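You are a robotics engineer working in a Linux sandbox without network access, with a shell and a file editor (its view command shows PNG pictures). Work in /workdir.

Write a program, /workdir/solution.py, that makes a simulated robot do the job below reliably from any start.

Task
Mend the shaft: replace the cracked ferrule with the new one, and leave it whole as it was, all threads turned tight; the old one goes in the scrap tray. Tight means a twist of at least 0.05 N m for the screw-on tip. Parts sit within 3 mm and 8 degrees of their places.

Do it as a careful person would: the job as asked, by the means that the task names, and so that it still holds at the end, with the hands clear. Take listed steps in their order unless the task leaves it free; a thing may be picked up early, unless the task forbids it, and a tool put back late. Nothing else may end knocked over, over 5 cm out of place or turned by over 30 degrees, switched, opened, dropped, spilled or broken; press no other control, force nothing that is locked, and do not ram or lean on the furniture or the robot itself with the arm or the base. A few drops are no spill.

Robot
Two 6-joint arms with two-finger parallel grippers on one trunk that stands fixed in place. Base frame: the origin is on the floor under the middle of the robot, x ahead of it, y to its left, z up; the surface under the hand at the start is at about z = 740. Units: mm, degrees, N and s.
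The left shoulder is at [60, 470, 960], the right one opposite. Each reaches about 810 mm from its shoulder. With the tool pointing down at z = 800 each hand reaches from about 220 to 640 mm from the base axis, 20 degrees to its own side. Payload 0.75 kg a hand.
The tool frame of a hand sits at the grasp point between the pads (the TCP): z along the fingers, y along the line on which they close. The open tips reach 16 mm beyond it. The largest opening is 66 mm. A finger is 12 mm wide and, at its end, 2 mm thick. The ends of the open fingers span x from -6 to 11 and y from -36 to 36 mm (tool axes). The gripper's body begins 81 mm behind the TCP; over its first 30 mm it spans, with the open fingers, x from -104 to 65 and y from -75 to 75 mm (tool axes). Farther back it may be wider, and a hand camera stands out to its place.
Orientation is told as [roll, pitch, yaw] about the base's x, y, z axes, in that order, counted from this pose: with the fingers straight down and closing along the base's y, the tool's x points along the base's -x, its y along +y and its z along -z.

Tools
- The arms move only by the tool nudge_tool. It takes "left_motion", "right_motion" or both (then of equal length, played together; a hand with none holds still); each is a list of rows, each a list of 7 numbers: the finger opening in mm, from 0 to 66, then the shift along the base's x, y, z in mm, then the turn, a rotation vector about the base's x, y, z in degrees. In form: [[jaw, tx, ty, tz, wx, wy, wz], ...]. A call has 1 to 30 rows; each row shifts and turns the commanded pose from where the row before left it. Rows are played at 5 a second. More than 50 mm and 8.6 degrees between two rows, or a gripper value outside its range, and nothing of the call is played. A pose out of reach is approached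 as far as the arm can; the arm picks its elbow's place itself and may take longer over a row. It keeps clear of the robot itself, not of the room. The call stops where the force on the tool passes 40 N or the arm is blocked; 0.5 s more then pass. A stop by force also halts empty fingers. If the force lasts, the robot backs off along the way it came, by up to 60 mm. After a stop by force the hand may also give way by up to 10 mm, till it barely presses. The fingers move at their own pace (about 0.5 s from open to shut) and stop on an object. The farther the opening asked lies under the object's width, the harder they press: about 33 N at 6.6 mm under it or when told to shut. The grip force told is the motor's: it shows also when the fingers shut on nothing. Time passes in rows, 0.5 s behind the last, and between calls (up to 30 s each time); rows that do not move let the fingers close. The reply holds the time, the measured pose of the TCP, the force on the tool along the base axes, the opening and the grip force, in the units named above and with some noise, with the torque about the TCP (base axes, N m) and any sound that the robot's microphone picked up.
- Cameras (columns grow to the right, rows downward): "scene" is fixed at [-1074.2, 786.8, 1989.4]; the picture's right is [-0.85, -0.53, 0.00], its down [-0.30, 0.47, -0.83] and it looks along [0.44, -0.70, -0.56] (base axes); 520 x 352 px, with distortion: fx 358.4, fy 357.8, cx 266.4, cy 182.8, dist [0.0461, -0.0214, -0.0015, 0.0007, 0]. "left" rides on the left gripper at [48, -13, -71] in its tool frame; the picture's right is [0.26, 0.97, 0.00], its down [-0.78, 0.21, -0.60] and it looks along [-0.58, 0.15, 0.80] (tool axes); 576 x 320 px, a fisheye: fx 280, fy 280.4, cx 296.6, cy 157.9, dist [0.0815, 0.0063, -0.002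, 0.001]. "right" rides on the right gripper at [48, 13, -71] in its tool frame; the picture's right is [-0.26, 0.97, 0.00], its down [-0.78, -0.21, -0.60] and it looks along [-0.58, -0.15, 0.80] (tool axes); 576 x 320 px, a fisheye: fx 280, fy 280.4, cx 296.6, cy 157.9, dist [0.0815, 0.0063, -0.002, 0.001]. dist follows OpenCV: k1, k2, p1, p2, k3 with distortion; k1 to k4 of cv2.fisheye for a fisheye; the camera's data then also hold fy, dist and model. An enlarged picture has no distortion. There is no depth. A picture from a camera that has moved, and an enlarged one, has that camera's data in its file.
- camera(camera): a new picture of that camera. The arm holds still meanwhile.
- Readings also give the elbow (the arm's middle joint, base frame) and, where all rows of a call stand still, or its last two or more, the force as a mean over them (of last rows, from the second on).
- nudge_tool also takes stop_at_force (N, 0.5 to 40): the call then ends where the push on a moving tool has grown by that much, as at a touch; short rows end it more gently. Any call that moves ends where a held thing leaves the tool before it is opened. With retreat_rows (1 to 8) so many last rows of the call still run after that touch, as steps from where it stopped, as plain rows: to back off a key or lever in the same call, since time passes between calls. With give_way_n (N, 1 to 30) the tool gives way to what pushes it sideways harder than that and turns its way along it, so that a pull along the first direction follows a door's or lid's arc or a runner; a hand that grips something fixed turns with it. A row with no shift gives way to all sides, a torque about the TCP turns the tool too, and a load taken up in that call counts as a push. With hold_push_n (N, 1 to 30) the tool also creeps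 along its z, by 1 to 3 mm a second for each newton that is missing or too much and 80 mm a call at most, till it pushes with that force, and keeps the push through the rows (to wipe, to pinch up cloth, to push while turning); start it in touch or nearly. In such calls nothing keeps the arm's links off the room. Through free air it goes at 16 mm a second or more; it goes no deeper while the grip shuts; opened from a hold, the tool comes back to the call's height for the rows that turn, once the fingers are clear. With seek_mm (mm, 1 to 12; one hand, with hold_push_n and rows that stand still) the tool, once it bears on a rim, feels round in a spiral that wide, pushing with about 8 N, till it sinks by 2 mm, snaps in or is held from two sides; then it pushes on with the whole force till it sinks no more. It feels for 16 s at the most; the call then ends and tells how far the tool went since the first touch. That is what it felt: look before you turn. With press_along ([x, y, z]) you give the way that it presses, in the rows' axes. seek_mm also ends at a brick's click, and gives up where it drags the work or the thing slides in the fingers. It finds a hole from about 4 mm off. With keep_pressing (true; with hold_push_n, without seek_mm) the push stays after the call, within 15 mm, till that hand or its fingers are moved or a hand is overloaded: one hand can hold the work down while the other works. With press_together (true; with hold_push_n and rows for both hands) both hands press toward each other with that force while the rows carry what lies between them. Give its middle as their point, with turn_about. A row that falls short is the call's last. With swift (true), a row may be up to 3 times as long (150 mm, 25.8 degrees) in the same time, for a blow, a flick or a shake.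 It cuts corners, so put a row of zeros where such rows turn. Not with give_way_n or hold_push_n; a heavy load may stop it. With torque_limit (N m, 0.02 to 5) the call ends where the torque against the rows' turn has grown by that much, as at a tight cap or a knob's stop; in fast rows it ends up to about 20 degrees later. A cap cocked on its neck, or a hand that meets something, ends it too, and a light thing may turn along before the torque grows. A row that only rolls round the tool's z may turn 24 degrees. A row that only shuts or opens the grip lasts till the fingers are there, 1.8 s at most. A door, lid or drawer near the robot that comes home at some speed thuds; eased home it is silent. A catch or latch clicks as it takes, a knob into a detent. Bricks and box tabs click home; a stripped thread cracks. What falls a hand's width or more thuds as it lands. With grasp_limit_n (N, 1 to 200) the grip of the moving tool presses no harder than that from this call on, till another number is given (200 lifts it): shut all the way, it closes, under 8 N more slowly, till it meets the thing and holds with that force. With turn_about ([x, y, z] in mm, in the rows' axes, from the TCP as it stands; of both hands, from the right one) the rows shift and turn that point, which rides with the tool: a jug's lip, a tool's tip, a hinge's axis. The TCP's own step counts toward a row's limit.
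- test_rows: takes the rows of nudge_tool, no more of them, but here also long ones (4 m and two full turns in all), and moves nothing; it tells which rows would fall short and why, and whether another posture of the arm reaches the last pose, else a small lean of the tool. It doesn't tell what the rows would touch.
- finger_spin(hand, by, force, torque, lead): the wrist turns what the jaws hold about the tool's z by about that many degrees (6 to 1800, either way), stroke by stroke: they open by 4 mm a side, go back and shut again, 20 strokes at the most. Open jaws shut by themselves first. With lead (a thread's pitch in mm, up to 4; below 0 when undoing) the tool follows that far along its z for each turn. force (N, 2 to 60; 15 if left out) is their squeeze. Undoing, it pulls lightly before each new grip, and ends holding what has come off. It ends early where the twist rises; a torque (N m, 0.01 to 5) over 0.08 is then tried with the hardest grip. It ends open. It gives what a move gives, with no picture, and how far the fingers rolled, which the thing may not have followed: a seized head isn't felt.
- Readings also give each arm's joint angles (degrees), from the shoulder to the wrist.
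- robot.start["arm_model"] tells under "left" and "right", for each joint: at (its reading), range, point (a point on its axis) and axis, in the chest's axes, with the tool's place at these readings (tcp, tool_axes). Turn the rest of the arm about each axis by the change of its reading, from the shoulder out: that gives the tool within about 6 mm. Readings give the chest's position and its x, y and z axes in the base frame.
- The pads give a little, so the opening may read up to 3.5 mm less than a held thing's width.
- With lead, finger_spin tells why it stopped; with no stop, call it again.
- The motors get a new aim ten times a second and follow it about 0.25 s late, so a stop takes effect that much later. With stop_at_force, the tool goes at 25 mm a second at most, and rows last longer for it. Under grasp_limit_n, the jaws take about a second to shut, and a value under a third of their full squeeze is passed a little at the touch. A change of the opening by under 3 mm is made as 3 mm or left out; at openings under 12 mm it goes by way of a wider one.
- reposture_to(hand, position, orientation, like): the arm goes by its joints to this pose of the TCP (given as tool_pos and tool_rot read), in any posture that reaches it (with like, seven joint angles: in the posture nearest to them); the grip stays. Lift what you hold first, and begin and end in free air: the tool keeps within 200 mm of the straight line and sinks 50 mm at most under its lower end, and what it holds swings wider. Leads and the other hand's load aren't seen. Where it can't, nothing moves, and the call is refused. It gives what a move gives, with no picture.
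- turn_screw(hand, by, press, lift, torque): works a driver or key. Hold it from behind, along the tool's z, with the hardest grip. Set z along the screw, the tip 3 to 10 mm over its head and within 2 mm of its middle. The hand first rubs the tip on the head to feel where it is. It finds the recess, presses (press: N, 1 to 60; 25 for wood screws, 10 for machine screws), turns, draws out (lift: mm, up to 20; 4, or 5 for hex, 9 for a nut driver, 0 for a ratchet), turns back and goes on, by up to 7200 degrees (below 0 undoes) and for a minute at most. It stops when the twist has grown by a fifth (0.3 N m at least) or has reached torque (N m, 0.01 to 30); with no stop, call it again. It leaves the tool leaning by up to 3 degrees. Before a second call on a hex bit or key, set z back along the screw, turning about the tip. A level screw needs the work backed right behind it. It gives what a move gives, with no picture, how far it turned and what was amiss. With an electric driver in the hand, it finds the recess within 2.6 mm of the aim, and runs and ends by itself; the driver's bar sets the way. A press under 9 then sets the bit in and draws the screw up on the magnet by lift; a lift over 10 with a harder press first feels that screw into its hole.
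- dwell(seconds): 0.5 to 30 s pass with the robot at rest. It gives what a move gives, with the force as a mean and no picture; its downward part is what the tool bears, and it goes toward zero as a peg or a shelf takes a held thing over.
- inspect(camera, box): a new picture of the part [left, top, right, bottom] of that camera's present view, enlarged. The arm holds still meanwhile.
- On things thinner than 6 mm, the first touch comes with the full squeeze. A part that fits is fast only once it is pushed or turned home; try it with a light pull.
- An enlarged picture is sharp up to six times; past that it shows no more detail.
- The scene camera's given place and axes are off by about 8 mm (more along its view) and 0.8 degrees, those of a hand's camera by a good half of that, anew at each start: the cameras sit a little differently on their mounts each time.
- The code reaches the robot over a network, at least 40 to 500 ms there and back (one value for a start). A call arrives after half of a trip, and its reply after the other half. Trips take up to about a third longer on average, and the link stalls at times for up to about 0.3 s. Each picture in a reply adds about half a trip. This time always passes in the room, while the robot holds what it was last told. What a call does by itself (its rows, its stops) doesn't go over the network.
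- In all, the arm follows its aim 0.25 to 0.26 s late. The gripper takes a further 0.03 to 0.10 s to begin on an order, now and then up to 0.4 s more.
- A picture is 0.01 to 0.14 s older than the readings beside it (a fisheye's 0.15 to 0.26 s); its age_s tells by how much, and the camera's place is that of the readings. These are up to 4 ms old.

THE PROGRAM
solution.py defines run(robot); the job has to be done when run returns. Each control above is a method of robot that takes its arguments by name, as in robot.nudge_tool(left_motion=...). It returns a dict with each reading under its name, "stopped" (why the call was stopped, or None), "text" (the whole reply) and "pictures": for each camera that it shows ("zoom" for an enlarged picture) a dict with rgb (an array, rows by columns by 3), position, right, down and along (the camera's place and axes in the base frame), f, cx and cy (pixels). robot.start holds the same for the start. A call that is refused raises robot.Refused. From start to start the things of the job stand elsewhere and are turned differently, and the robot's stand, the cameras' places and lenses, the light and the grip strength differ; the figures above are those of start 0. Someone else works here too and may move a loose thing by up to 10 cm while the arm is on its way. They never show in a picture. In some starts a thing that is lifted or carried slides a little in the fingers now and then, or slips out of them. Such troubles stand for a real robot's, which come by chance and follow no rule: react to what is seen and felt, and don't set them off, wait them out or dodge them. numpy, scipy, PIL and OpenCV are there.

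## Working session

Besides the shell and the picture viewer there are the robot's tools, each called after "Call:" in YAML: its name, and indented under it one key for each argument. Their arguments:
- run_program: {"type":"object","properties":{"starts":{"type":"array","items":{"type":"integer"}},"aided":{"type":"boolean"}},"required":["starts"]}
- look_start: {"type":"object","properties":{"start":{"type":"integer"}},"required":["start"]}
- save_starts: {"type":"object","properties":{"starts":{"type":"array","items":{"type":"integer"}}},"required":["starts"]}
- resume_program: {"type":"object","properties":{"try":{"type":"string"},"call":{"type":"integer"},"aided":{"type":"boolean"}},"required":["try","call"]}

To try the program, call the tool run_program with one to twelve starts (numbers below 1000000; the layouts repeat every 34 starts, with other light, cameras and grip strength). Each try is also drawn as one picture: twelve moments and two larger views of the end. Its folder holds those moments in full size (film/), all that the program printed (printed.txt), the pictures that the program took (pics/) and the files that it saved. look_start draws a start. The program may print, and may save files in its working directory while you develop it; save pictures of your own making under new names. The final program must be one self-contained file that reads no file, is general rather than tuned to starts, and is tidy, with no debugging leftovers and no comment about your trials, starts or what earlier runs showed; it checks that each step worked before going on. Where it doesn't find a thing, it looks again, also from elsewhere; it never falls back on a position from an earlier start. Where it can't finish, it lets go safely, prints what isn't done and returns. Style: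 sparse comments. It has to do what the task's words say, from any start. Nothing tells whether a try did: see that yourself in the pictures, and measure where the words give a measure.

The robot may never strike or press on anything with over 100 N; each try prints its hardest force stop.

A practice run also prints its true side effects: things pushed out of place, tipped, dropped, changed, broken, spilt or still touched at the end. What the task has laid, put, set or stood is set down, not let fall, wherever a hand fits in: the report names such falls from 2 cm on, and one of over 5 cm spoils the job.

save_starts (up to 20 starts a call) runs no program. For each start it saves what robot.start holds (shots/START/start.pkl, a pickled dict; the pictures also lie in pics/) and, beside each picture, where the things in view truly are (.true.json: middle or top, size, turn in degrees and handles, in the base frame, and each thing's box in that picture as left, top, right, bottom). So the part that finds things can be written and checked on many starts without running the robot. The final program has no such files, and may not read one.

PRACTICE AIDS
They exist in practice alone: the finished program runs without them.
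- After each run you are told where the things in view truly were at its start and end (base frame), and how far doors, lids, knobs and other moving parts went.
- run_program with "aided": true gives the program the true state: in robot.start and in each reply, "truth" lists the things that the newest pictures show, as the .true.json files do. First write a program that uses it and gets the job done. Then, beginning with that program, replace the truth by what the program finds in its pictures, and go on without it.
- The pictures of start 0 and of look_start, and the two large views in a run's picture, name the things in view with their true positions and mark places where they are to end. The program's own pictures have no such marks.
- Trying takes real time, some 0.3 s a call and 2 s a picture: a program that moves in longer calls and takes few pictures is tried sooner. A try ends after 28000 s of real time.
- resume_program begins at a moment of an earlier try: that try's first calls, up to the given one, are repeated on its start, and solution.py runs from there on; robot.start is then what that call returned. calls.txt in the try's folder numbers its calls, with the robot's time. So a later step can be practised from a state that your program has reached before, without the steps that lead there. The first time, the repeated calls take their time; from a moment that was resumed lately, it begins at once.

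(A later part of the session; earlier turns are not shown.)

Call:
run_program:
  starts: [340,343,346,349,352,355,358,361,364,367,370,373]
  aided: false

```text
start 340: the program ran to its end; ended at 967 s after 527 calls; force stops 0; side effects: none; picture: runs/054_start340/film.png
truly, at the start (base frame, mm): new ferrule middle [287.0, 162.0, 759.0], turned 49.0 degrees; scrap top [363.0, -125.0, 744.0], turned -48.0 degrees; tip parts board middle [322.0, 111.0, 747.0], turned -99.0 degrees; scrap tray middle [363.0, -125.0, 752.0], turned -48.0 degrees; ferrule leaflet middle [628.0, 43.0, 873.0], turned -85.0 degrees; green tip tin middle [388.0, 400.0, 749.0], turned -90.0 degrees
truly, at the end (base frame, mm): new ferrule middle [428.0, 5.0, 830.0], turned -177.0 degrees; brass collar middle [428.0, 5.0, 844.0], turned -80.0 degrees; screw-on tip middle [428.0, 5.0, 854.0], turned -103.0 degrees; cracked ferrule middle [363.0, -129.0, 754.0], turned -88.0 degrees; scrap top [363.0, -125.0, 744.0], turned -48.0 degrees; green tip tin middle [388.0, 400.0, 749.0], turned -90.0 degrees; card box right front ear middle [311.0, 502.0, 741.0], turned to -0.0 degrees (shut 90.0, open 0.0); card box right side middle [401.0, 502.0, 741.0], turned to 0.0 degrees (shut 90.0, open 0.0); card box wall top middle [288.0, 610.0, 741.0], turned to -0.0 degrees (shut 90.0, open 0.0); card box inner wall middle [264.0, 610.0, 741.0], turned to 0.0 degrees (shut 90.0, open 0.0); card box front wall middle [313.0, 610.0, 741.0], turned to -0.0 degrees (shut 90.0, open 0.0); card box right back ear middle [489.0, 502.0, 741.0], turned to 0.0 degrees (shut 90.0, open 0.0); card box middle [401.0, 610.0, 741.0], turned -90.0 degrees; card box back wall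 middle [490.0, 610.0, 741.0], turned to -0.0 degrees (shut 90.0, open 0.0); scrap tray middle [363.0, -125.0, 752.0], turned -48.0 degrees; card box right lid wing middle [575.0, 512.0, 741.0], turned to 0.0 degrees (shut 90.0, open 0.0)
truly, parts that move: card box right front ear turns from 90 (shut) to 0 (open) degrees: -0 at the start, -0 to -0 on the way, -0 at the end; card box right side turns from 90 (shut) to 0 (open) degrees: 0 at the start, 0 to 0 on the way, 0 at the end; card box right back ear turns from 90 (shut) to 0 (open) degrees: 0 at the start, 0 to 0 on the way, 0 at the end; card box right lid wing turns from 90 (shut) to 0 (open) degrees: 0 at the start, 0 to 0 on the way, 0 at the end; card box back wall turns from 90 (shut) to 0 (open) degrees: -0 at the start, -0 to -0 on the way, -0 at the end; card box lid turns from 90 (shut) to 0 (open) degrees: -0 at the start, -0 to -0 on the way, -0 at the end; card box lid flap turns from 90 (shut) to 0 (open) degrees: 0 at the start, 0 to 0 on the way, 0 at the end; card box front wall turns from 90 (shut) to 0 (open) degrees: -0 at the start, -0 to -0 on the way, -0 at the end
The shaft is mended and the cracked ferrule is in the scrap tray.

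start 343: the program ran to its end; ended at 1134 s after 633 calls; force stops 0; side effects: none; picture: runs/054_start343/film.png
truly, at the start (base frame, mm): new ferrule middle [479.0, 174.0, 759.0], turned 56.0 degrees; brass collar middle [428.0, 5.0, 844.0], turned -90.0 degrees; screw-on tip middle [428.0, 5.0, 854.0], turned -90.0 degrees; cracked ferrule middle [428.0, 5.0, 830.0], turned -90.0 degrees; scrap top [342.0, -86.0, 744.0], turned -87.0 degrees; scrap tray middle [342.0, -86.0, 752.0], turned -87.0 degrees; green tip tin middle [388.0, 400.0, 749.0], turned -90.0 degrees; tip parts board middle [497.0, 112.0, 747.0], turned -128.0 degrees; card box right side middle [402.0, 502.0, 741.0], turned to 0.0 degrees (shut 90.0, open 0.0); card box right front ear middle [311.0, 502.0, 741.0], turned to -0.0 degrees (shut 90.0, open 0.0); card box right back ear middle [489.0, 502.0, 741.0], turned to 0.0 degrees (shut 90.0, open 0.0); ferrule leaflet middle [727.0, -15.0, 873.0], turned -85.0 degrees
truly, at the end (base frame, mm): new ferrule middle [428.0, 5.0, 830.0], turned 54.0 degrees; brass collar middle [428.0, 4.0, 844.0], turned -91.0 degrees; screw-on tip middle [428.0, 5.0, 854.0], turned 21.0 degrees; cracked ferrule middle [344.0, -94.0, 754.0], turned -108.0 degrees; scrap top [342.0, -86.0, 744.0], turned -87.0 degrees; green tip tin middle [388.0, 400.0, 749.0], turned -90.0 degrees; card box right front ear middle [311.0, 502.0, 741.0], turned to -0.0 degrees (shut 90.0, open 0.0); card box right side middle [402.0, 502.0, 741.0], turned to 0.0 degrees (shut 90.0, open 0.0); card box wall top middle [288.0, 610.0, 741.0], turned to -0.0 degrees (shut 90.0, open 0.0); card box front wall middle [313.0, 610.0, 741.0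], turned to -0.0 degrees (shut 90.0, open 0.0); card box inner wall middle [264.0, 610.0, 741.0], turned to 0.0 degrees (shut 90.0, open 0.0); card box right back ear middle [489.0, 502.0, 741.0], turned to 0.0 degrees (shut 90.0, open 0.0); card box middle [402.0, 610.0, 741.0], turned -90.0 degrees; card box back wall middle [490.0, 610.0, 741.0], turned to -0.0 degrees (shut 90.0, open 0.0); card box right lid wing middle [575.0, 512.0, 741.0], turned to 0.0 degrees (shut 90.0, open 0.0)
truly, parts that move: card box right side turns from 90 (shut) to 0 (open) degrees: 0 at the start, 0 to 0 on the way, 0 at the end; card box right front ear turns from 90 (shut) to 0 (open) degrees: -0 at the start, -0 to -0 on the way, -0 at the end; card box right back ear turns from 90 (shut) to 0 (open) degrees: 0 at the start, 0 to 0 on the way, 0 at the end; card box right lid wing turns from 90 (shut) to 0 (open) degrees: 0 at the start, 0 to 0 on the way, 0 at the end; card box lid turns from 90 (shut) to 0 (open) degrees: -0 at the start, -0 to -0 on the way, -0 at the end; card box lid flap turns from 90 (shut) to 0 (open) degrees: 0 at the start, 0 to 0 on the way, 0 at the end; card box back wall turns from 90 (shut) to 0 (open) degrees: -0 at the start, -0 to -0 on the way, -0 at the end; card box wall top turns from 90 (shut) to 0 (open) degrees: -0 at the start, -0 to -0 on the way, -0 at the end
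The shaft is mended and the cracked ferrule is in the scrap tray.

start 346: the program ran to its end; ended at 690 s after 433 calls; force stops 0; side effects: none; picture: runs/054_start346/film.png
truly, at the start (base frame, mm): new ferrule middle [374.0, 100.0, 750.0], turned 44.0 degrees; brass collar middle [428.0, 105.0, 844.0], turned -90.0 degrees; screw-on tip middle [428.0, 105.0, 854.0], turned -90.0 degrees; cracked ferrule middle [428.0, 105.0, 830.0], turned -90.0 degrees; scrap top [343.0, -21.0, 744.0], turned -83.0 degrees; tip parts board middle [354.0, 243.0, 747.0], turned -90.0 degrees; scrap tray middle [343.0, -21.0, 752.0], turned -83.0 degrees; ferrule leaflet middle [687.0, 118.0, 873.0], turned -106.0 degrees; green tip tin middle [388.0, 500.0, 749.0], turned -90.0 degrees
truly, at the end (base frame, mm): new ferrule middle [428.0, 105.0, 830.0], turned -6.0 degrees; brass collar middle [428.0, 105.0, 844.0], turned -92.0 degrees; screw-on tip middle [428.0, 105.0, 854.0], turned 125.0 degrees; cracked ferrule middle [346.0, -26.0, 754.0], turned -60.0 degrees; scrap top [343.0, -21.0, 744.0], turned -83.0 degrees; green tip tin middle [388.0, 500.0, 749.0], turned -90.0 degrees; tip parts board middle [354.0, 243.0, 747.0], turned -90.0 degrees; card box right front ear middle [311.0, 602.0, 741.0], turned to -0.0 degrees (shut 90.0, open 0.0); card box right side middle [401.0, 602.0, 741.0], turned to 0.0 degrees (shut 90.0, open 0.0); card box right back ear middle [489.0, 602.0, 741.0], turned to 0.0 degrees (shut 90.0, open 0.0); card box inner wall middle [264.0, 710.0, 741.0], turned to 0.0 degrees (shut 90.0, open 0.0); card box wall top middle [288.0, 710.0, 741.0], turned to -0.0 degrees (shut 90.0, open 0.0)
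truly, parts that move: card box right back ear turns from 90 (shut) to 0 (open) degrees: 0 at the start, 0 to 0 on the way, 0 at the end; card box right side turns from 90 (shut) to 0 (open) degrees: 0 at the start, 0 to 0 on the way, 0 at the end; card box right lid wing turns from 90 (shut) to 0 (open) degrees: 0 at the start, 0 to 0 on the way, 0 at the end; card box right front ear turns from 90 (shut) to 0 (open) degrees: -0 at the start, -0 to -0 on the way, -0 at the end; card box inner wall turns from 90 (shut) to 0 (open) degrees: 0 at the start, 0 to 0 on the way, 0 at the end; card box wall top turns from 90 (shut) to 0 (open) degrees: -0 at the start, -0 to -0 on the way, -0 at the end
The shaft is mended and the cracked ferrule is in the scrap tray.

start 349: the program ran to its end; ended at 703 s after 428 calls; force stops 0; side effects: none; picture: runs/054_start349/film.png
truly, at the start (base frame, mm): new ferrule middle [441.0, -88.0, 750.0], turned 10.0 degrees; brass collar middle [378.0, -95.0, 844.0], turned -90.0 degrees; screw-on tip middle [378.0, -95.0, 854.0], turned -90.0 degrees; cracked ferrule middle [378.0, -95.0, 830.0], turned -90.0 degrees; scrap top [391.0, -253.0, 744.0], turned -105.0 degrees; tip parts board middle [270.0, -24.0, 747.0], turned -119.0 degrees; scrap tray middle [391.0, -253.0, 752.0], turned -105.0 degrees; tip press leaflet middle [698.0, -603.0, 1253.0], turned -90.0 degrees; ferrule leaflet middle [595.0, -113.0, 873.0], turned -96.0 degrees; green tip tin middle [338.0, 300.0, 749.0], turned -90.0 degrees
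truly, at the end (base frame, mm): new ferrule middle [378.0, -95.0, 830.0], turned -79.0 degrees; brass collar middle [378.0, -94.0, 844.0], turned -91.0 degrees; screw-on tip middle [378.0, -95.0, 854.0], turned 123.0 degrees; cracked ferrule middle [393.0, -258.0, 754.0], turned -149.0 degrees; scrap top [391.0, -253.0, 744.0], turned -105.0 degrees; card box right front ear middle [261.0, 402.0, 741.0], turned to -0.0 degrees (shut 90.0, open 0.0); card box right side middle [351.0, 402.0, 741.0], turned to 0.0 degrees (shut 90.0, open 0.0); card box front wall middle [263.0, 510.0, 741.0], turned to -0.0 degrees (shut 90.0, open 0.0); card box wall top middle [238.0, 510.0, 741.0], turned to -0.0 degrees (shut 90.0, open 0.0); card box inner wall middle [214.0, 510.0, 741.0], turned to 0.0 degrees (shut 90.0, open 0.0); card box middle [351.0, 510.0, 741.0], turned -90.0 degrees; green tip tin middle [338.0, 300.0, 749.0], turned -90.0 degrees; card box right back ear middle [439.0, 402.0, 741.0], turned to 0.0 degrees (shut 90.0, open 0.0); scrap tray middle [391.0, -253.0, 752.0], turned -105.0 degrees; card box back wall middle [440.0, 510.0, 741.0], turned to -0.0 degrees (shut 90.0, open 0.0); card box left side middle [351.0, 618.0, 741.0], turned to 0.0 degrees (shut 90.0, open 0.0)
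truly, parts that move: card box right side turns from 90 (shut) to 0 (open) degrees: 0 at the start, 0 to 0 on the way, 0 at the end; card box right front ear turns from 90 (shut) to 0 (open) degrees: -0 at the start, -0 to -0 on the way, -0 at the end; card box right back ear turns from 90 (shut) to 0 (open) degrees: 0 at the start, 0 to 0 on the way, 0 at the end; card box right lid wing turns from 90 (shut) to 0 (open) degrees: 0 at the start, 0 to 0 on the way, 0 at the end; card box front wall turns from 90 (shut) to 0 (open) degrees: -0 at the start, -0 to -0 on the way, -0 at the end; card box wall top turns from 90 (shut) to 0 (open) degrees: -0 at the start, -0 to -0 on the way, -0 at the end; card box inner wall turns from 90 (shut) to 0 (open) degrees: 0 at the start, 0 to 0 on the way, 0 at the end; card box back wall turns from 90 (shut) to 0 (open) degrees: -0 at the start, -0 to -0 on the way, -0 at the end
The shaft is mended and the cracked ferrule is in the scrap tray.

start 352: the program ran to its end; ended at 911 s after 464 calls; force stops 0; side effects: none; picture: runs/054_start352/film.png
truly, at the start (base frame, mm): new ferrule middle [451.0, 127.0, 750.0], turned -81.0 degrees; brass collar middle [378.0, 55.0, 844.0], turned -90.0 degrees; screw-on tip middle [378.0, 55.0, 854.0], turned -90.0 degrees; cracked ferrule middle [378.0, 55.0, 830.0], turned -90.0 degrees; scrap top [366.0, -100.0, 744.0], turned -70.0 degrees; scrap tray middle [366.0, -100.0, 752.0], turned -70.0 degrees; tip parts board middle [335.0, 190.0, 747.0], turned -64.0 degrees; green tip tin middle [338.0, 450.0, 749.0], turned -90.0 degrees; ferrule leaflet middle [651.0, 35.0, 873.0], turned -86.0 degrees; card box right back ear middle [439.0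, 552.0, 741.0], turned to 0.0 degrees (shut 90.0, open 0.0); card box right side middle [351.0, 552.0, 741.0], turned to 0.0 degrees (shut 90.0, open 0.0); card box right front ear middle [261.0, 552.0, 741.0], turned to -0.0 degrees (shut 90.0, open 0.0); card box right lid wing middle [525.0, 562.0, 741.0], turned to 0.0 degrees (shut 90.0, open 0.0)
truly, at the end (base frame, mm): new ferrule middle [378.0, 55.0, 830.0], turned -65.0 degrees; brass collar middle [379.0, 55.0, 844.0], turned -137.0 degrees; screw-on tip middle [378.0, 55.0, 854.0], turned 71.0 degrees; cracked ferrule middle [371.0, -104.0, 754.0], turned -90.0 degrees; scrap top [366.0, -100.0, 744.0], turned -70.0 degrees; green tip tin middle [338.0, 450.0, 749.0], turned -90.0 degrees; card box right front ear middle [261.0, 552.0, 741.0], turned to -0.0 degrees (shut 90.0, open 0.0); card box right side middle [351.0, 552.0, 741.0], turned to 0.0 degrees (shut 90.0, open 0.0); card box right back ear middle [439.0, 552.0, 741.0], turned to 0.0 degrees (shut 90.0, open 0.0); tip parts board middle [335.0, 190.0, 747.0], turned -64.0 degrees; card box middle [351.0, 660.0, 741.0], turned -90.0 degrees; tip press leaflet middle [698.0, -453.0, 1253.0], turned -90.0 degrees; card box right lid wing middle [525.0, 562.0, 741.0], turned to 0.0 degrees (shut 90.0, open 0.0); card box back wall middle [440.0, 660.0, 741.0], turned to -0.0 degrees (shut 90.0, open 0.0)
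truly, parts that move: card box right back ear turns from 90 (shut) to 0 (open) degrees: 0 at the start, 0 to 0 on the way, 0 at the end; card box right side turns from 90 (shut) to 0 (open) degrees: 0 at the start, 0 to 0 on the way, 0 at the end; card box right front ear turns from 90 (shut) to 0 (open) degrees: -0 at the start, -0 to -0 on the way, -0 at the end; card box right lid wing turns from 90 (shut) to 0 (open) degrees: 0 at the start, 0 to 0 on the way, 0 at the end; card box back wall turns from 90 (shut) to 0 (open) degrees: -0 at the start, -0 to -0 on the way, -0 at the end
The shaft is mended and the cracked ferrule is in the scrap tray.

start 355: the program ran to its end; ended at 775 s after 478 calls; force stops 0; side effects: none; picture: runs/054_start355/film.png
truly, at the start (base frame, mm): new ferrule middle [478.0, 92.0, 750.0], turned -179.0 degrees; scrap top [339.0, -176.0, 744.0], turned -68.0 degrees; tip parts board middle [327.0, 70.0, 747.0], turned -118.0 degrees; scrap tray middle [339.0, -176.0, 752.0], turned -68.0 degrees; green tip tin middle [388.0, 350.0, 749.0], turned -90.0 degrees; ferrule leaflet middle [662.0, 4.0, 873.0], turned -77.0 degrees
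truly, at the end (base frame, mm): new ferrule middle [428.0, -45.0, 830.0], turned -62.0 degrees; brass collar middle [429.0, -45.0, 844.0], turned -92.0 degrees; screw-on tip middle [428.0, -45.0, 854.0], turned -32.0 degrees; cracked ferrule middle [340.0, -179.0, 754.0], turned -105.0 degrees; scrap top [339.0, -176.0, 744.0], turned -68.0 degrees; card box right front ear middle [311.0, 452.0, 741.0], turned to -0.0 degrees (shut 90.0, open 0.0); green tip tin middle [388.0, 350.0, 749.0], turned -90.0 degrees; card box right side middle [401.0, 452.0, 741.0], turned to 0.0 degrees (shut 90.0, open 0.0); card box wall top middle [288.0, 560.0, 741.0], turned to -0.0 degrees (shut 90.0, open 0.0); card box inner wall middle [264.0, 560.0, 741.0], turned to 0.0 degrees (shut 90.0, open 0.0); card box front wall middle [313.0, 560.0, 741.0], turned to -0.0 degrees (shut 90.0, open 0.0); card box middle [401.0, 560.0, 741.0], turned -90.0 degrees; card box right back ear middle [489.0, 452.0, 741.0], turned to 0.0 degrees (shut 90.0, open 0.0); scrap tray middle [339.0, -176.0, 752.0], turned -68.0 degrees; card box left front ear middle [311.0, 668.0, 741.0], turned to -0.0 degrees (shut 90.0, open 0.0); card box back wall middle [490.0, 560.0, 741.0], turned to -0.0 degrees (shut 90.0, open 0.0)
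truly, parts that move: card box right front ear turns from 90 (shut) to 0 (open) degrees: -0 at the start, -0 to -0 on the way, -0 at the end; card box right side turns from 90 (shut) to 0 (open) degrees: 0 at the start, 0 to 0 on the way, 0 at the end; card box right back ear turns from 90 (shut) to 0 (open) degrees: 0 at the start, 0 to 0 on the way, 0 at the end; card box wall top turns from 90 (shut) to 0 (open) degrees: -0 at the start, -0 to -0 on the way, -0 at the end; card box inner wall turns from 90 (shut) to 0 (open) degrees: 0 at the start, 0 to 0 on the way, 0 at the end; card box front wall turns from 90 (shut) to 0 (open) degrees: -0 at the start, -0 to -0 on the way, -0 at the end; card box left front ear turns from 90 (shut) to 0 (open) degrees: -0 at the start, -0 to -0 on the way, -0 at the end; card box back wall turns from 90 (shut) to 0 (open) degrees: -0 at the start, -0 to -0 on the way, -0 at the end
The shaft is mended and the cracked ferrule is in the scrap tray.

start 358: the program ran to its end; ended at 719 s after 422 calls; force stops 0; side effects: none; picture: runs/054_start358/film.png
truly, at the start (base frame, mm): new ferrule middle [500.0, 16.0, 750.0], turned -72.0 degrees; screw-on tip middle [428.0, -45.0, 854.0], turned -90.0 degrees; cracked ferrule middle [428.0, -45.0, 830.0], turned -90.0 degrees; scrap top [348.0, -92.0, 744.0], turned 7.0 degrees; tip parts board middle [334.0, 98.0, 747.0], turned -85.0 degrees; scrap tray middle [348.0, -92.0, 752.0], turned 7.0 degrees; green tip tin middle [388.0, 350.0, 749.0], turned -90.0 degrees; ferrule leaflet middle [663.0, 10.0, 873.0], turned -80.0 degrees; card box right front ear middle [311.0, 452.0, 741.0], turned to -0.0 degrees (shut 90.0, open 0.0); card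 box right side middle [401.0, 452.0, 741.0], turned to 0.0 degrees (shut 90.0, open 0.0)
truly, at the end (base frame, mm): new ferrule middle [428.0, -45.0, 830.0], turned -103.0 degrees; brass collar middle [428.0, -45.0, 844.0], turned -77.0 degrees; screw-on tip middle [428.0, -45.0, 854.0], turned 120.0 degrees; cracked ferrule middle [348.0, -94.0, 754.0], turned -45.0 degrees; scrap top [348.0, -92.0, 744.0], turned 7.0 degrees; card box right front ear middle [311.0, 452.0, 741.0], turned to -0.0 degrees (shut 90.0, open 0.0); green tip tin middle [388.0, 350.0, 749.0], turned -90.0 degrees; card box right side middle [401.0, 452.0, 741.0], turned to 0.0 degrees (shut 90.0, open 0.0); card box wall top middle [288.0, 560.0, 741.0], turned to -0.0 degrees (shut 90.0, open 0.0); card box inner wall middle [264.0, 560.0, 741.0], turned to 0.0 degrees (shut 90.0, open 0.0); card box front wall middle [313.0, 560.0, 741.0], turned to -0.0 degrees (shut 90.0, open 0.0); card box middle [401.0, 560.0, 741.0], turned -90.0 degrees; card box right back ear middle [489.0, 452.0, 741.0], turned to 0.0 degrees (shut 90.0, open 0.0); card box left front ear middle [311.0, 668.0, 741.0], turned to -0.0 degrees (shut 90.0, open 0.0); card box back wall middle [490.0, 560.0, 741.0], turned to -0.0 degrees (shut 90.0, open 0.0); card box left side middle [401.0, 668.0, 741.0], turned to 0.0 degrees (shut 90.0, open 0.0)
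truly, parts that move: card box right front ear turns from 90 (shut) to 0 (open) degrees: -0 at the start, -0 to -0 on the way, -0 at the end; card box right side turns from 90 (shut) to 0 (open) degrees: 0 at the start, 0 to 0 on the way, 0 at the end; card box right back ear turns from 90 (shut) to 0 (open) degrees: 0 at the start, 0 to 0 on the way, 0 at the end; card box wall top turns from 90 (shut) to 0 (open) degrees: -0 at the start, -0 to -0 on the way, -0 at the end; card box inner wall turns from 90 (shut) to 0 (open) degrees: 0 at the start, 0 to 0 on the way, 0 at the end; card box front wall turns from 90 (shut) to 0 (open) degrees: -0 at the start, -0 to -0 on the way, -0 at the end; card box left front ear turns from 90 (shut) to 0 (open) degrees: -0 at the start, -0 to -0 on the way, -0 at the end; card box back wall turns from 90 (shut) to 0 (open) degrees: -0 at the start, -0 to -0 on the way, -0 at the end
The shaft is mended and the cracked ferrule is in the scrap tray.

start 361: the program ran to its end; ended at 1015 s after 572 calls; force stops 0; side effects: none; picture: runs/054_start361/film.png
truly, at the start (base frame, mm): new ferrule middle [369.0, 181.0, 759.0], turned -143.0 degrees; brass collar middle [378.0, 5.0, 844.0], turned -90.0 degrees; screw-on tip middle [378.0, 5.0, 854.0], turned -90.0 degrees; cracked ferrule middle [378.0, 5.0, 830.0], turned -90.0 degrees; scrap top [390.0, -142.0, 744.0], turned -77.0 degrees; scrap tray middle [390.0, -142.0, 752.0], turned -77.0 degrees; tip parts board middle [384.0, 189.0, 747.0], turned -124.0 degrees; ferrule leaflet middle [643.0, 33.0, 873.0], turned -79.0 degrees; green tip tin middle [338.0, 400.0, 749.0], turned -90.0 degrees
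truly, at the end (base frame, mm): new ferrule middle [378.0, 5.0, 830.0], turned -159.0 degrees; brass collar middle [378.0, 4.0, 844.0], turned -92.0 degrees; screw-on tip middle [378.0, 5.0, 854.0], turned 106.0 degrees; cracked ferrule middle [394.0, -146.0, 754.0], turned -60.0 degrees; scrap top [390.0, -142.0, 744.0], turned -77.0 degrees; green tip tin middle [338.0, 400.0, 749.0], turned -90.0 degrees; card box right side middle [351.0, 502.0, 741.0], turned to 0.0 degrees (shut 90.0, open 0.0); card box right back ear middle [439.0, 502.0, 741.0], turned to 0.0 degrees (shut 90.0, open 0.0); card box middle [351.0, 610.0, 741.0], turned -90.0 degrees; tip parts board middle [384.0, 189.0, 747.0], turned -124.0 degrees; card box back wall middle [440.0, 610.0, 741.0], turned to -0.0 degrees (shut 90.0, open 0.0); card box right lid wing middle [525.0, 512.0, 741.0], turned to 0.0 degrees (shut 90.0, open 0.0); scrap tray middle [390.0, -142.0, 752.0], turned -77.0 degrees; tip press leaflet middle [698.0, -503.0, 1253.0], turned -90.0 degrees
truly, parts that move: card box right side turns from 90 (shut) to 0 (open) degrees: 0 at the start, 0 to 0 on the way, 0 at the end; card box right front ear turns from 90 (shut) to 0 (open) degrees: -0 at the start, -0 to -0 on the way, -0 at the end; card box right back ear turns from 90 (shut) to 0 (open) degrees: 0 at the start, 0 to 0 on the way, 0 at the end; card box right lid wing turns from 90 (shut) to 0 (open) degrees: 0 at the start, 0 to 0 on the way, 0 at the end; card box back wall turns from 90 (shut) to 0 (open) degrees: -0 at the start, -0 to -0 on the way, -0 at the end; card box front wall turns from 90 (shut) to 0 (open) degrees: -0 at the start, -0 to -0 on the way, -0 at the end
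The shaft is mended and the cracked ferrule is in the scrap tray.

start 364: the program ran to its end; ended at 767 s after 463 calls; force stops 0; side effects: none; picture: runs/054_start364/film.png
truly, at the start (base frame, mm): new ferrule middle [528.0, 169.0, 750.0], turned -154.0 degrees; scrap top [381.0, -97.0, 744.0], turned -64.0 degrees; scrap tray middle [381.0, -97.0, 752.0], turned -64.0 degrees; tip parts board middle [328.0, 222.0, 747.0], turned -77.0 degrees; ferrule leaflet middle [683.0, 55.0, 873.0], turned -85.0 degrees; green tip tin middle [388.0, 450.0, 749.0], turned -90.0 degrees
truly, at the end (base frame, mm): new ferrule middle [428.0, 55.0, 830.0], turned -170.0 degrees; brass collar middle [428.0, 54.0, 844.0], turned -101.0 degrees; screw-on tip middle [428.0, 55.0, 854.0], turned 97.0 degrees; cracked ferrule middle [385.0, -102.0, 754.0], turned -105.0 degrees; scrap top [381.0, -97.0, 744.0], turned -64.0 degrees; green tip tin middle [388.0, 450.0, 749.0], turned -90.0 degrees; card box right front ear middle [311.0, 552.0, 741.0], turned to -0.0 degrees (shut 90.0, open 0.0); card box right side middle [402.0, 552.0, 741.0], turned to 0.0 degrees (shut 90.0, open 0.0); tip parts board middle [328.0, 222.0, 747.0], turned -77.0 degrees; card box wall top middle [288.0, 660.0, 741.0], turned to -0.0 degrees (shut 90.0, open 0.0); card box inner wall middle [264.0, 660.0, 741.0], turned to 0.0 degrees (shut 90.0, open 0.0); card box front wall middle [313.0, 660.0, 741.0], turned to -0.0 degrees (shut 90.0, open 0.0); card box right back ear middle [489.0, 552.0, 741.0], turned to 0.0 degrees (shut 90.0, open 0.0); card box middle [402.0, 660.0, 741.0], turned -90.0 degrees; card box back wall middle [490.0, 660.0, 741.0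], turned to -0.0 degrees (shut 90.0, open 0.0)
truly, parts that move: card box right back ear turns from 90 (shut) to 0 (open) degrees: 0 at the start, 0 to 0 on the way, 0 at the end; card box right lid wing turns from 90 (shut) to 0 (open) degrees: 0 at the start, 0 to 0 on the way, 0 at the end; card box right side turns from 90 (shut) to 0 (open) degrees: 0 at the start, 0 to 0 on the way, 0 at the end; card box right front ear turns from 90 (shut) to 0 (open) degrees: -0 at the start, -0 to -0 on the way, -0 at the end; card box back wall turns from 90 (shut) to 0 (open) degrees: -0 at the start, -0 to -0 on the way, -0 at the end; card box front wall turns from 90 (shut) to 0 (open) degrees: -0 at the start, -0 to -0 on the way, -0 at the end; card box wall top turns from 90 (shut) to 0 (open) degrees: -0 at the start, -0 to -0 on the way, -0 at the end; card box inner wall turns from 90 (shut) to 0 (open) degrees: 0 at the start, 0 to 0 on the way, 0 at the end
The shaft is mended and the cracked ferrule is in the scrap tray.

start 367: the program ran to its end; ended at 796 s after 429 calls; force stops 0; side effects: none; picture: runs/054_start367/film.png
truly, at the start (base frame, mm): new ferrule middle [333.0, 34.0, 750.0], turned 7.0 degrees; cracked ferrule middle [478.0, 105.0, 830.0], turned -90.0 degrees; scrap top [473.0, -62.0, 744.0], turned -95.0 degrees; tip parts board middle [450.0, 289.0, 747.0], turned -51.0 degrees; scrap tray middle [473.0, -62.0, 752.0], turned -95.0 degrees; ferrule leaflet middle [686.0, 132.0, 873.0], turned -95.0 degrees; green tip tin middle [438.0, 500.0, 749.0], turned -90.0 degrees
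truly, at the end (base frame, mm): new ferrule middle [478.0, 105.0, 830.0], turned 7.0 degrees; brass collar middle [479.0, 104.0, 844.0], turned -77.0 degrees; screw-on tip middle [478.0, 105.0, 854.0], turned 121.0 degrees; cracked ferrule middle [477.0, -69.0, 754.0], turned -60.0 degrees; scrap top [473.0, -62.0, 744.0], turned -95.0 degrees; green tip tin middle [438.0, 500.0, 749.0], turned -90.0 degrees; card box right front ear middle [361.0, 602.0, 741.0], turned to -0.0 degrees (shut 90.0, open 0.0); tip parts board middle [450.0, 289.0, 747.0], turned -51.0 degrees; card box right side middle [452.0, 602.0, 741.0], turned to 0.0 degrees (shut 90.0, open 0.0); card box inner wall middle [314.0, 710.0, 741.0], turned to 0.0 degrees (shut 90.0, open 0.0); card box wall top middle [338.0, 710.0, 741.0], turned to -0.0 degrees (shut 90.0, open 0.0); card box front wall middle [363.0, 710.0, 741.0], turned to -0.0 degrees (shut 90.0, open 0.0); card box right back ear middle [539.0, 602.0, 741.0], turned to 0.0 degrees (shut 90.0, open 0.0)
truly, parts that move: card box right front ear turns from 90 (shut) to 0 (open) degrees: -0 at the start, -0 to -0 on the way, -0 at the end; card box right side turns from 90 (shut) to 0 (open) degrees: 0 at the start, 0 to 0 on the way, 0 at the end; card box inner wall turns from 90 (shut) to 0 (open) degrees: 0 at the start, 0 to 0 on the way, 0 at the end; card box wall top turns from 90 (shut) to 0 (open) degrees: -0 at the start, -0 to -0 on the way, -0 at the end; card box front wall turns from 90 (shut) to 0 (open) degrees: -0 at the start, -0 to -0 on the way, -0 at the end; card box right back ear turns from 90 (shut) to 0 (open) degrees: 0 at the start, 0 to 0 on the way, 0 at the end
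The shaft is mended and the cracked ferrule is in the scrap tray.

start 370: the program ran to its end; ended at 982 s after 527 calls; force stops 0; side effects: none; picture: runs/054_start370/film.png
truly, at the start (base frame, mm): new ferrule middle [320.0, 65.0, 747.0], turned -97.0 degrees; brass collar middle [428.0, -45.0, 844.0], turned -90.0 degrees; screw-on tip middle [428.0, -45.0, 854.0], turned -90.0 degrees; cracked ferrule middle [428.0, -45.0, 830.0], turned -90.0 degrees; scrap top [360.0, -119.0, 744.0], turned 27.0 degrees; scrap tray middle [360.0, -119.0, 752.0], turned 27.0 degrees; tip parts board middle [423.0, 134.0, 747.0], turned -101.0 degrees; green tip tin middle [388.0, 350.0, 749.0], turned -90.0 degrees; ferrule leaflet middle [698.0, -35.0, 873.0], turned -104.0 degrees
truly, at the end (base frame, mm): new ferrule middle [428.0, -45.0, 830.0], turned 15.0 degrees; brass collar middle [428.0, -45.0, 844.0], turned -55.0 degrees; screw-on tip middle [428.0, -45.0, 854.0], turned 123.0 degrees; cracked ferrule middle [360.0, -122.0, 754.0], turned -30.0 degrees; scrap top [360.0, -119.0, 744.0], turned 27.0 degrees; scrap tray middle [360.0, -119.0, 752.0], turned 27.0 degrees
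truly, parts that move: card box right front ear turns from 90 (shut) to 0 (open) degrees: -0 at the start, -0 to -0 on the way, -0 at the end; card box right side turns from 90 (shut) to 0 (open) degrees: 0 at the start, 0 to 0 on the way, 0 at the end; card box right back ear turns from 90 (shut) to 0 (open) degrees: 0 at the start, 0 to 0 on the way, 0 at the end; card box wall top turns from 90 (shut) to 0 (open) degrees: -0 at the start, -0 to -0 on the way, -0 at the end; card box inner wall turns from 90 (shut) to 0 (open) degrees: 0 at the start, 0 to 0 on the way, 0 at the end; card box front wall turns from 90 (shut) to 0 (open) degrees: -0 at the start, -0 to -0 on the way, -0 at the end; card box left front ear turns from 90 (shut) to 0 (open) degrees: -0 at the start, -0 to -0 on the way, -0 at the end; card box back wall turns from 90 (shut) to 0 (open) degrees: -0 at the start, -0 to -0 on the way, -0 at the end
The shaft is mended and the cracked ferrule is in the scrap tray.

start 373: the program ran to its end; ended at 1050 s after 552 calls; force stops 0; side effects: none; picture: runs/054_start373/film.png
truly, at the start (base frame, mm): new ferrule middle [432.0, 77.0, 759.0], turned -54.0 degrees; screw-on tip middle [428.0, -45.0, 854.0], turned -90.0 degrees; cracked ferrule middle [428.0, -45.0, 830.0], turned -90.0 degrees; scrap top [338.0, -47.0, 744.0], turned -165.0 degrees; tip parts board middle [388.0, 127.0, 747.0], turned -96.0 degrees; scrap tray middle [338.0, -47.0, 752.0], turned -165.0 degrees; green tip tin middle [388.0, 350.0, 749.0], turned -90.0 degrees; ferrule leaflet middle [701.0, -12.0, 873.0], turned -83.0 degrees; card box right front ear middle [311.0, 452.0, 741.0], turned to -0.0 degrees (shut 90.0, open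 0.0); card box right side middle [401.0, 452.0, 741.0], turned to 0.0 degrees (shut 90.0, open 0.0)
truly, at the end (base frame, mm): new ferrule middle [428.0, -45.0, 830.0], turned -70.0 degrees; brass collar middle [428.0, -45.0, 844.0], turned -93.0 degrees; screw-on tip middle [428.0, -45.0, 854.0], turned -54.0 degrees; cracked ferrule middle [340.0, -45.0, 754.0], turned -75.0 degrees; scrap top [338.0, -47.0, 744.0], turned -165.0 degrees; card box right front ear middle [311.0, 452.0, 741.0], turned to -0.0 degrees (shut 90.0, open 0.0); green tip tin middle [388.0, 350.0, 749.0], turned -90.0 degrees; card box right side middle [401.0, 452.0, 741.0], turned to 0.0 degrees (shut 90.0, open 0.0); card box inner wall middle [264.0, 560.0, 741.0], turned to 0.0 degrees (shut 90.0, open 0.0); card box wall top middle [288.0, 560.0, 741.0], turned to -0.0 degrees (shut 90.0, open 0.0); card box front wall middle [313.0, 560.0, 741.0], turned to -0.0 degrees (shut 90.0, open 0.0); card box middle [402.0, 560.0, 741.0], turned -90.0 degrees; card box right back ear middle [489.0, 452.0, 741.0], turned to 0.0 degrees (shut 90.0, open 0.0); card box left front ear middle [311.0, 668.0, 741.0], turned to -0.0 degrees (shut 90.0, open 0.0); card box back wall middle [490.0, 560.0, 741.0], turned to -0.0 degrees (shut 90.0, open 0.0); card box left side middle [402.0, 668.0, 741.0], turned to 0.0 degrees (shut 90.0, open 0.0)
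truly, parts that move: card box right front ear turns from 90 (shut) to 0 (open) degrees: -0 at the start, -0 to -0 on the way, -0 at the end; card box right side turns from 90 (shut) to 0 (open) degrees: 0 at the start, 0 to 0 on the way, 0 at the end; card box right back ear turns from 90 (shut) to 0 (open) degrees: 0 at the start, 0 to 0 on the way, 0 at the end; card box wall top turns from 90 (shut) to 0 (open) degrees: -0 at the start, -0 to -0 on the way, -0 at the end; card box inner wall turns from 90 (shut) to 0 (open) degrees: 0 at the start, 0 to 0 on the way, 0 at the end; card box front wall turns from 90 (shut) to 0 (open) degrees: -0 at the start, -0 to -0 on the way, -0 at the end; card box left front ear turns from 90 (shut) to 0 (open) degrees: -0 at the start, -0 to -0 on the way, -0 at the end; card box back wall turns from 90 (shut) to 0 (open) degrees: -0 at the start, -0 to -0 on the way, -0 at the end
The shaft is mended and the cracked ferrule is in the scrap tray.
```

```bash
cd /workdir && cp solution.py keep/solution054.py && cmp <(cat src/*.py) solution.py && echo same; for r in runs/054_*; do echo -n "$r: "; grep -i -o "thud[a-z]*\|crack[a-z]*\|left the tool\|leaves the tool\|slid[a-z]*\|slip[a-z]*" $r/calls.txt | sort | uniq -c | tr '\n' ' '; echo; done; head -c 900 runs/054_start343/calls.txt; ls runs/054_start343
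```

```text
same
runs/054_start340: 
runs/054_start343: 
runs/054_start346: 
runs/054_start349: 
runs/054_start352: 
runs/054_start355: 
runs/054_start358: 
runs/054_start361: 
runs/054_start364: 
runs/054_start367: 
runs/054_start370: 
runs/054_start373: 
1 0.8 s reposture_to
2 3.5 s nudge_tool
3 3.6 s camera
4 5.5 s reposture_to
5 8.7 s nudge_tool
6 8.8 s camera
7 13.4 s nudge_tool
8 16.4 s nudge_tool
9 16.4 s inspect
10 16.5 s camera
11 17.6 s inspect
12 21.0 s nudge_tool
13 21.1 s inspect
14 26.3 s nudge_tool
15 26.4 s inspect
16 27.4 s nudge_tool
17 27.5 s camera
18 30.9 s nudge_tool
19 30.9 s camera
20 34.1 s nudge_tool
21 34.2 s camera
22 37.4 s nudge_tool
23 37.5 s camera
24 39.7 s nudge_tool
25 39.7 s camera
26 42.9 s nudge_tool
27 43.0 s camera
28 46.2 s nudge_tool
29 46.2 s camera
30 50.3 s nudge_tool
31 50.3 s camera
32 56.0 s nudge_tool
33 56.0 s inspect
34 58.1 s nudge_tool
35 58.1 s inspect
36 63.0 s nudge_tool
37 63.1 s inspect
38 65.5 s nudge_tool
39 65.6 s inspect
40 69.1 s nudge_tool
41 70.5 s nudge_tool
42 70.5 s inspect
43 72.6 s nudge_tool
44 72.7 s inspect
45 74.0 s nudge_tool
46 75.1 s nudge_tool
47 76.3 s nudge_toocalls.txt
film
film.png
pics
printed.txt
solution.py
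```

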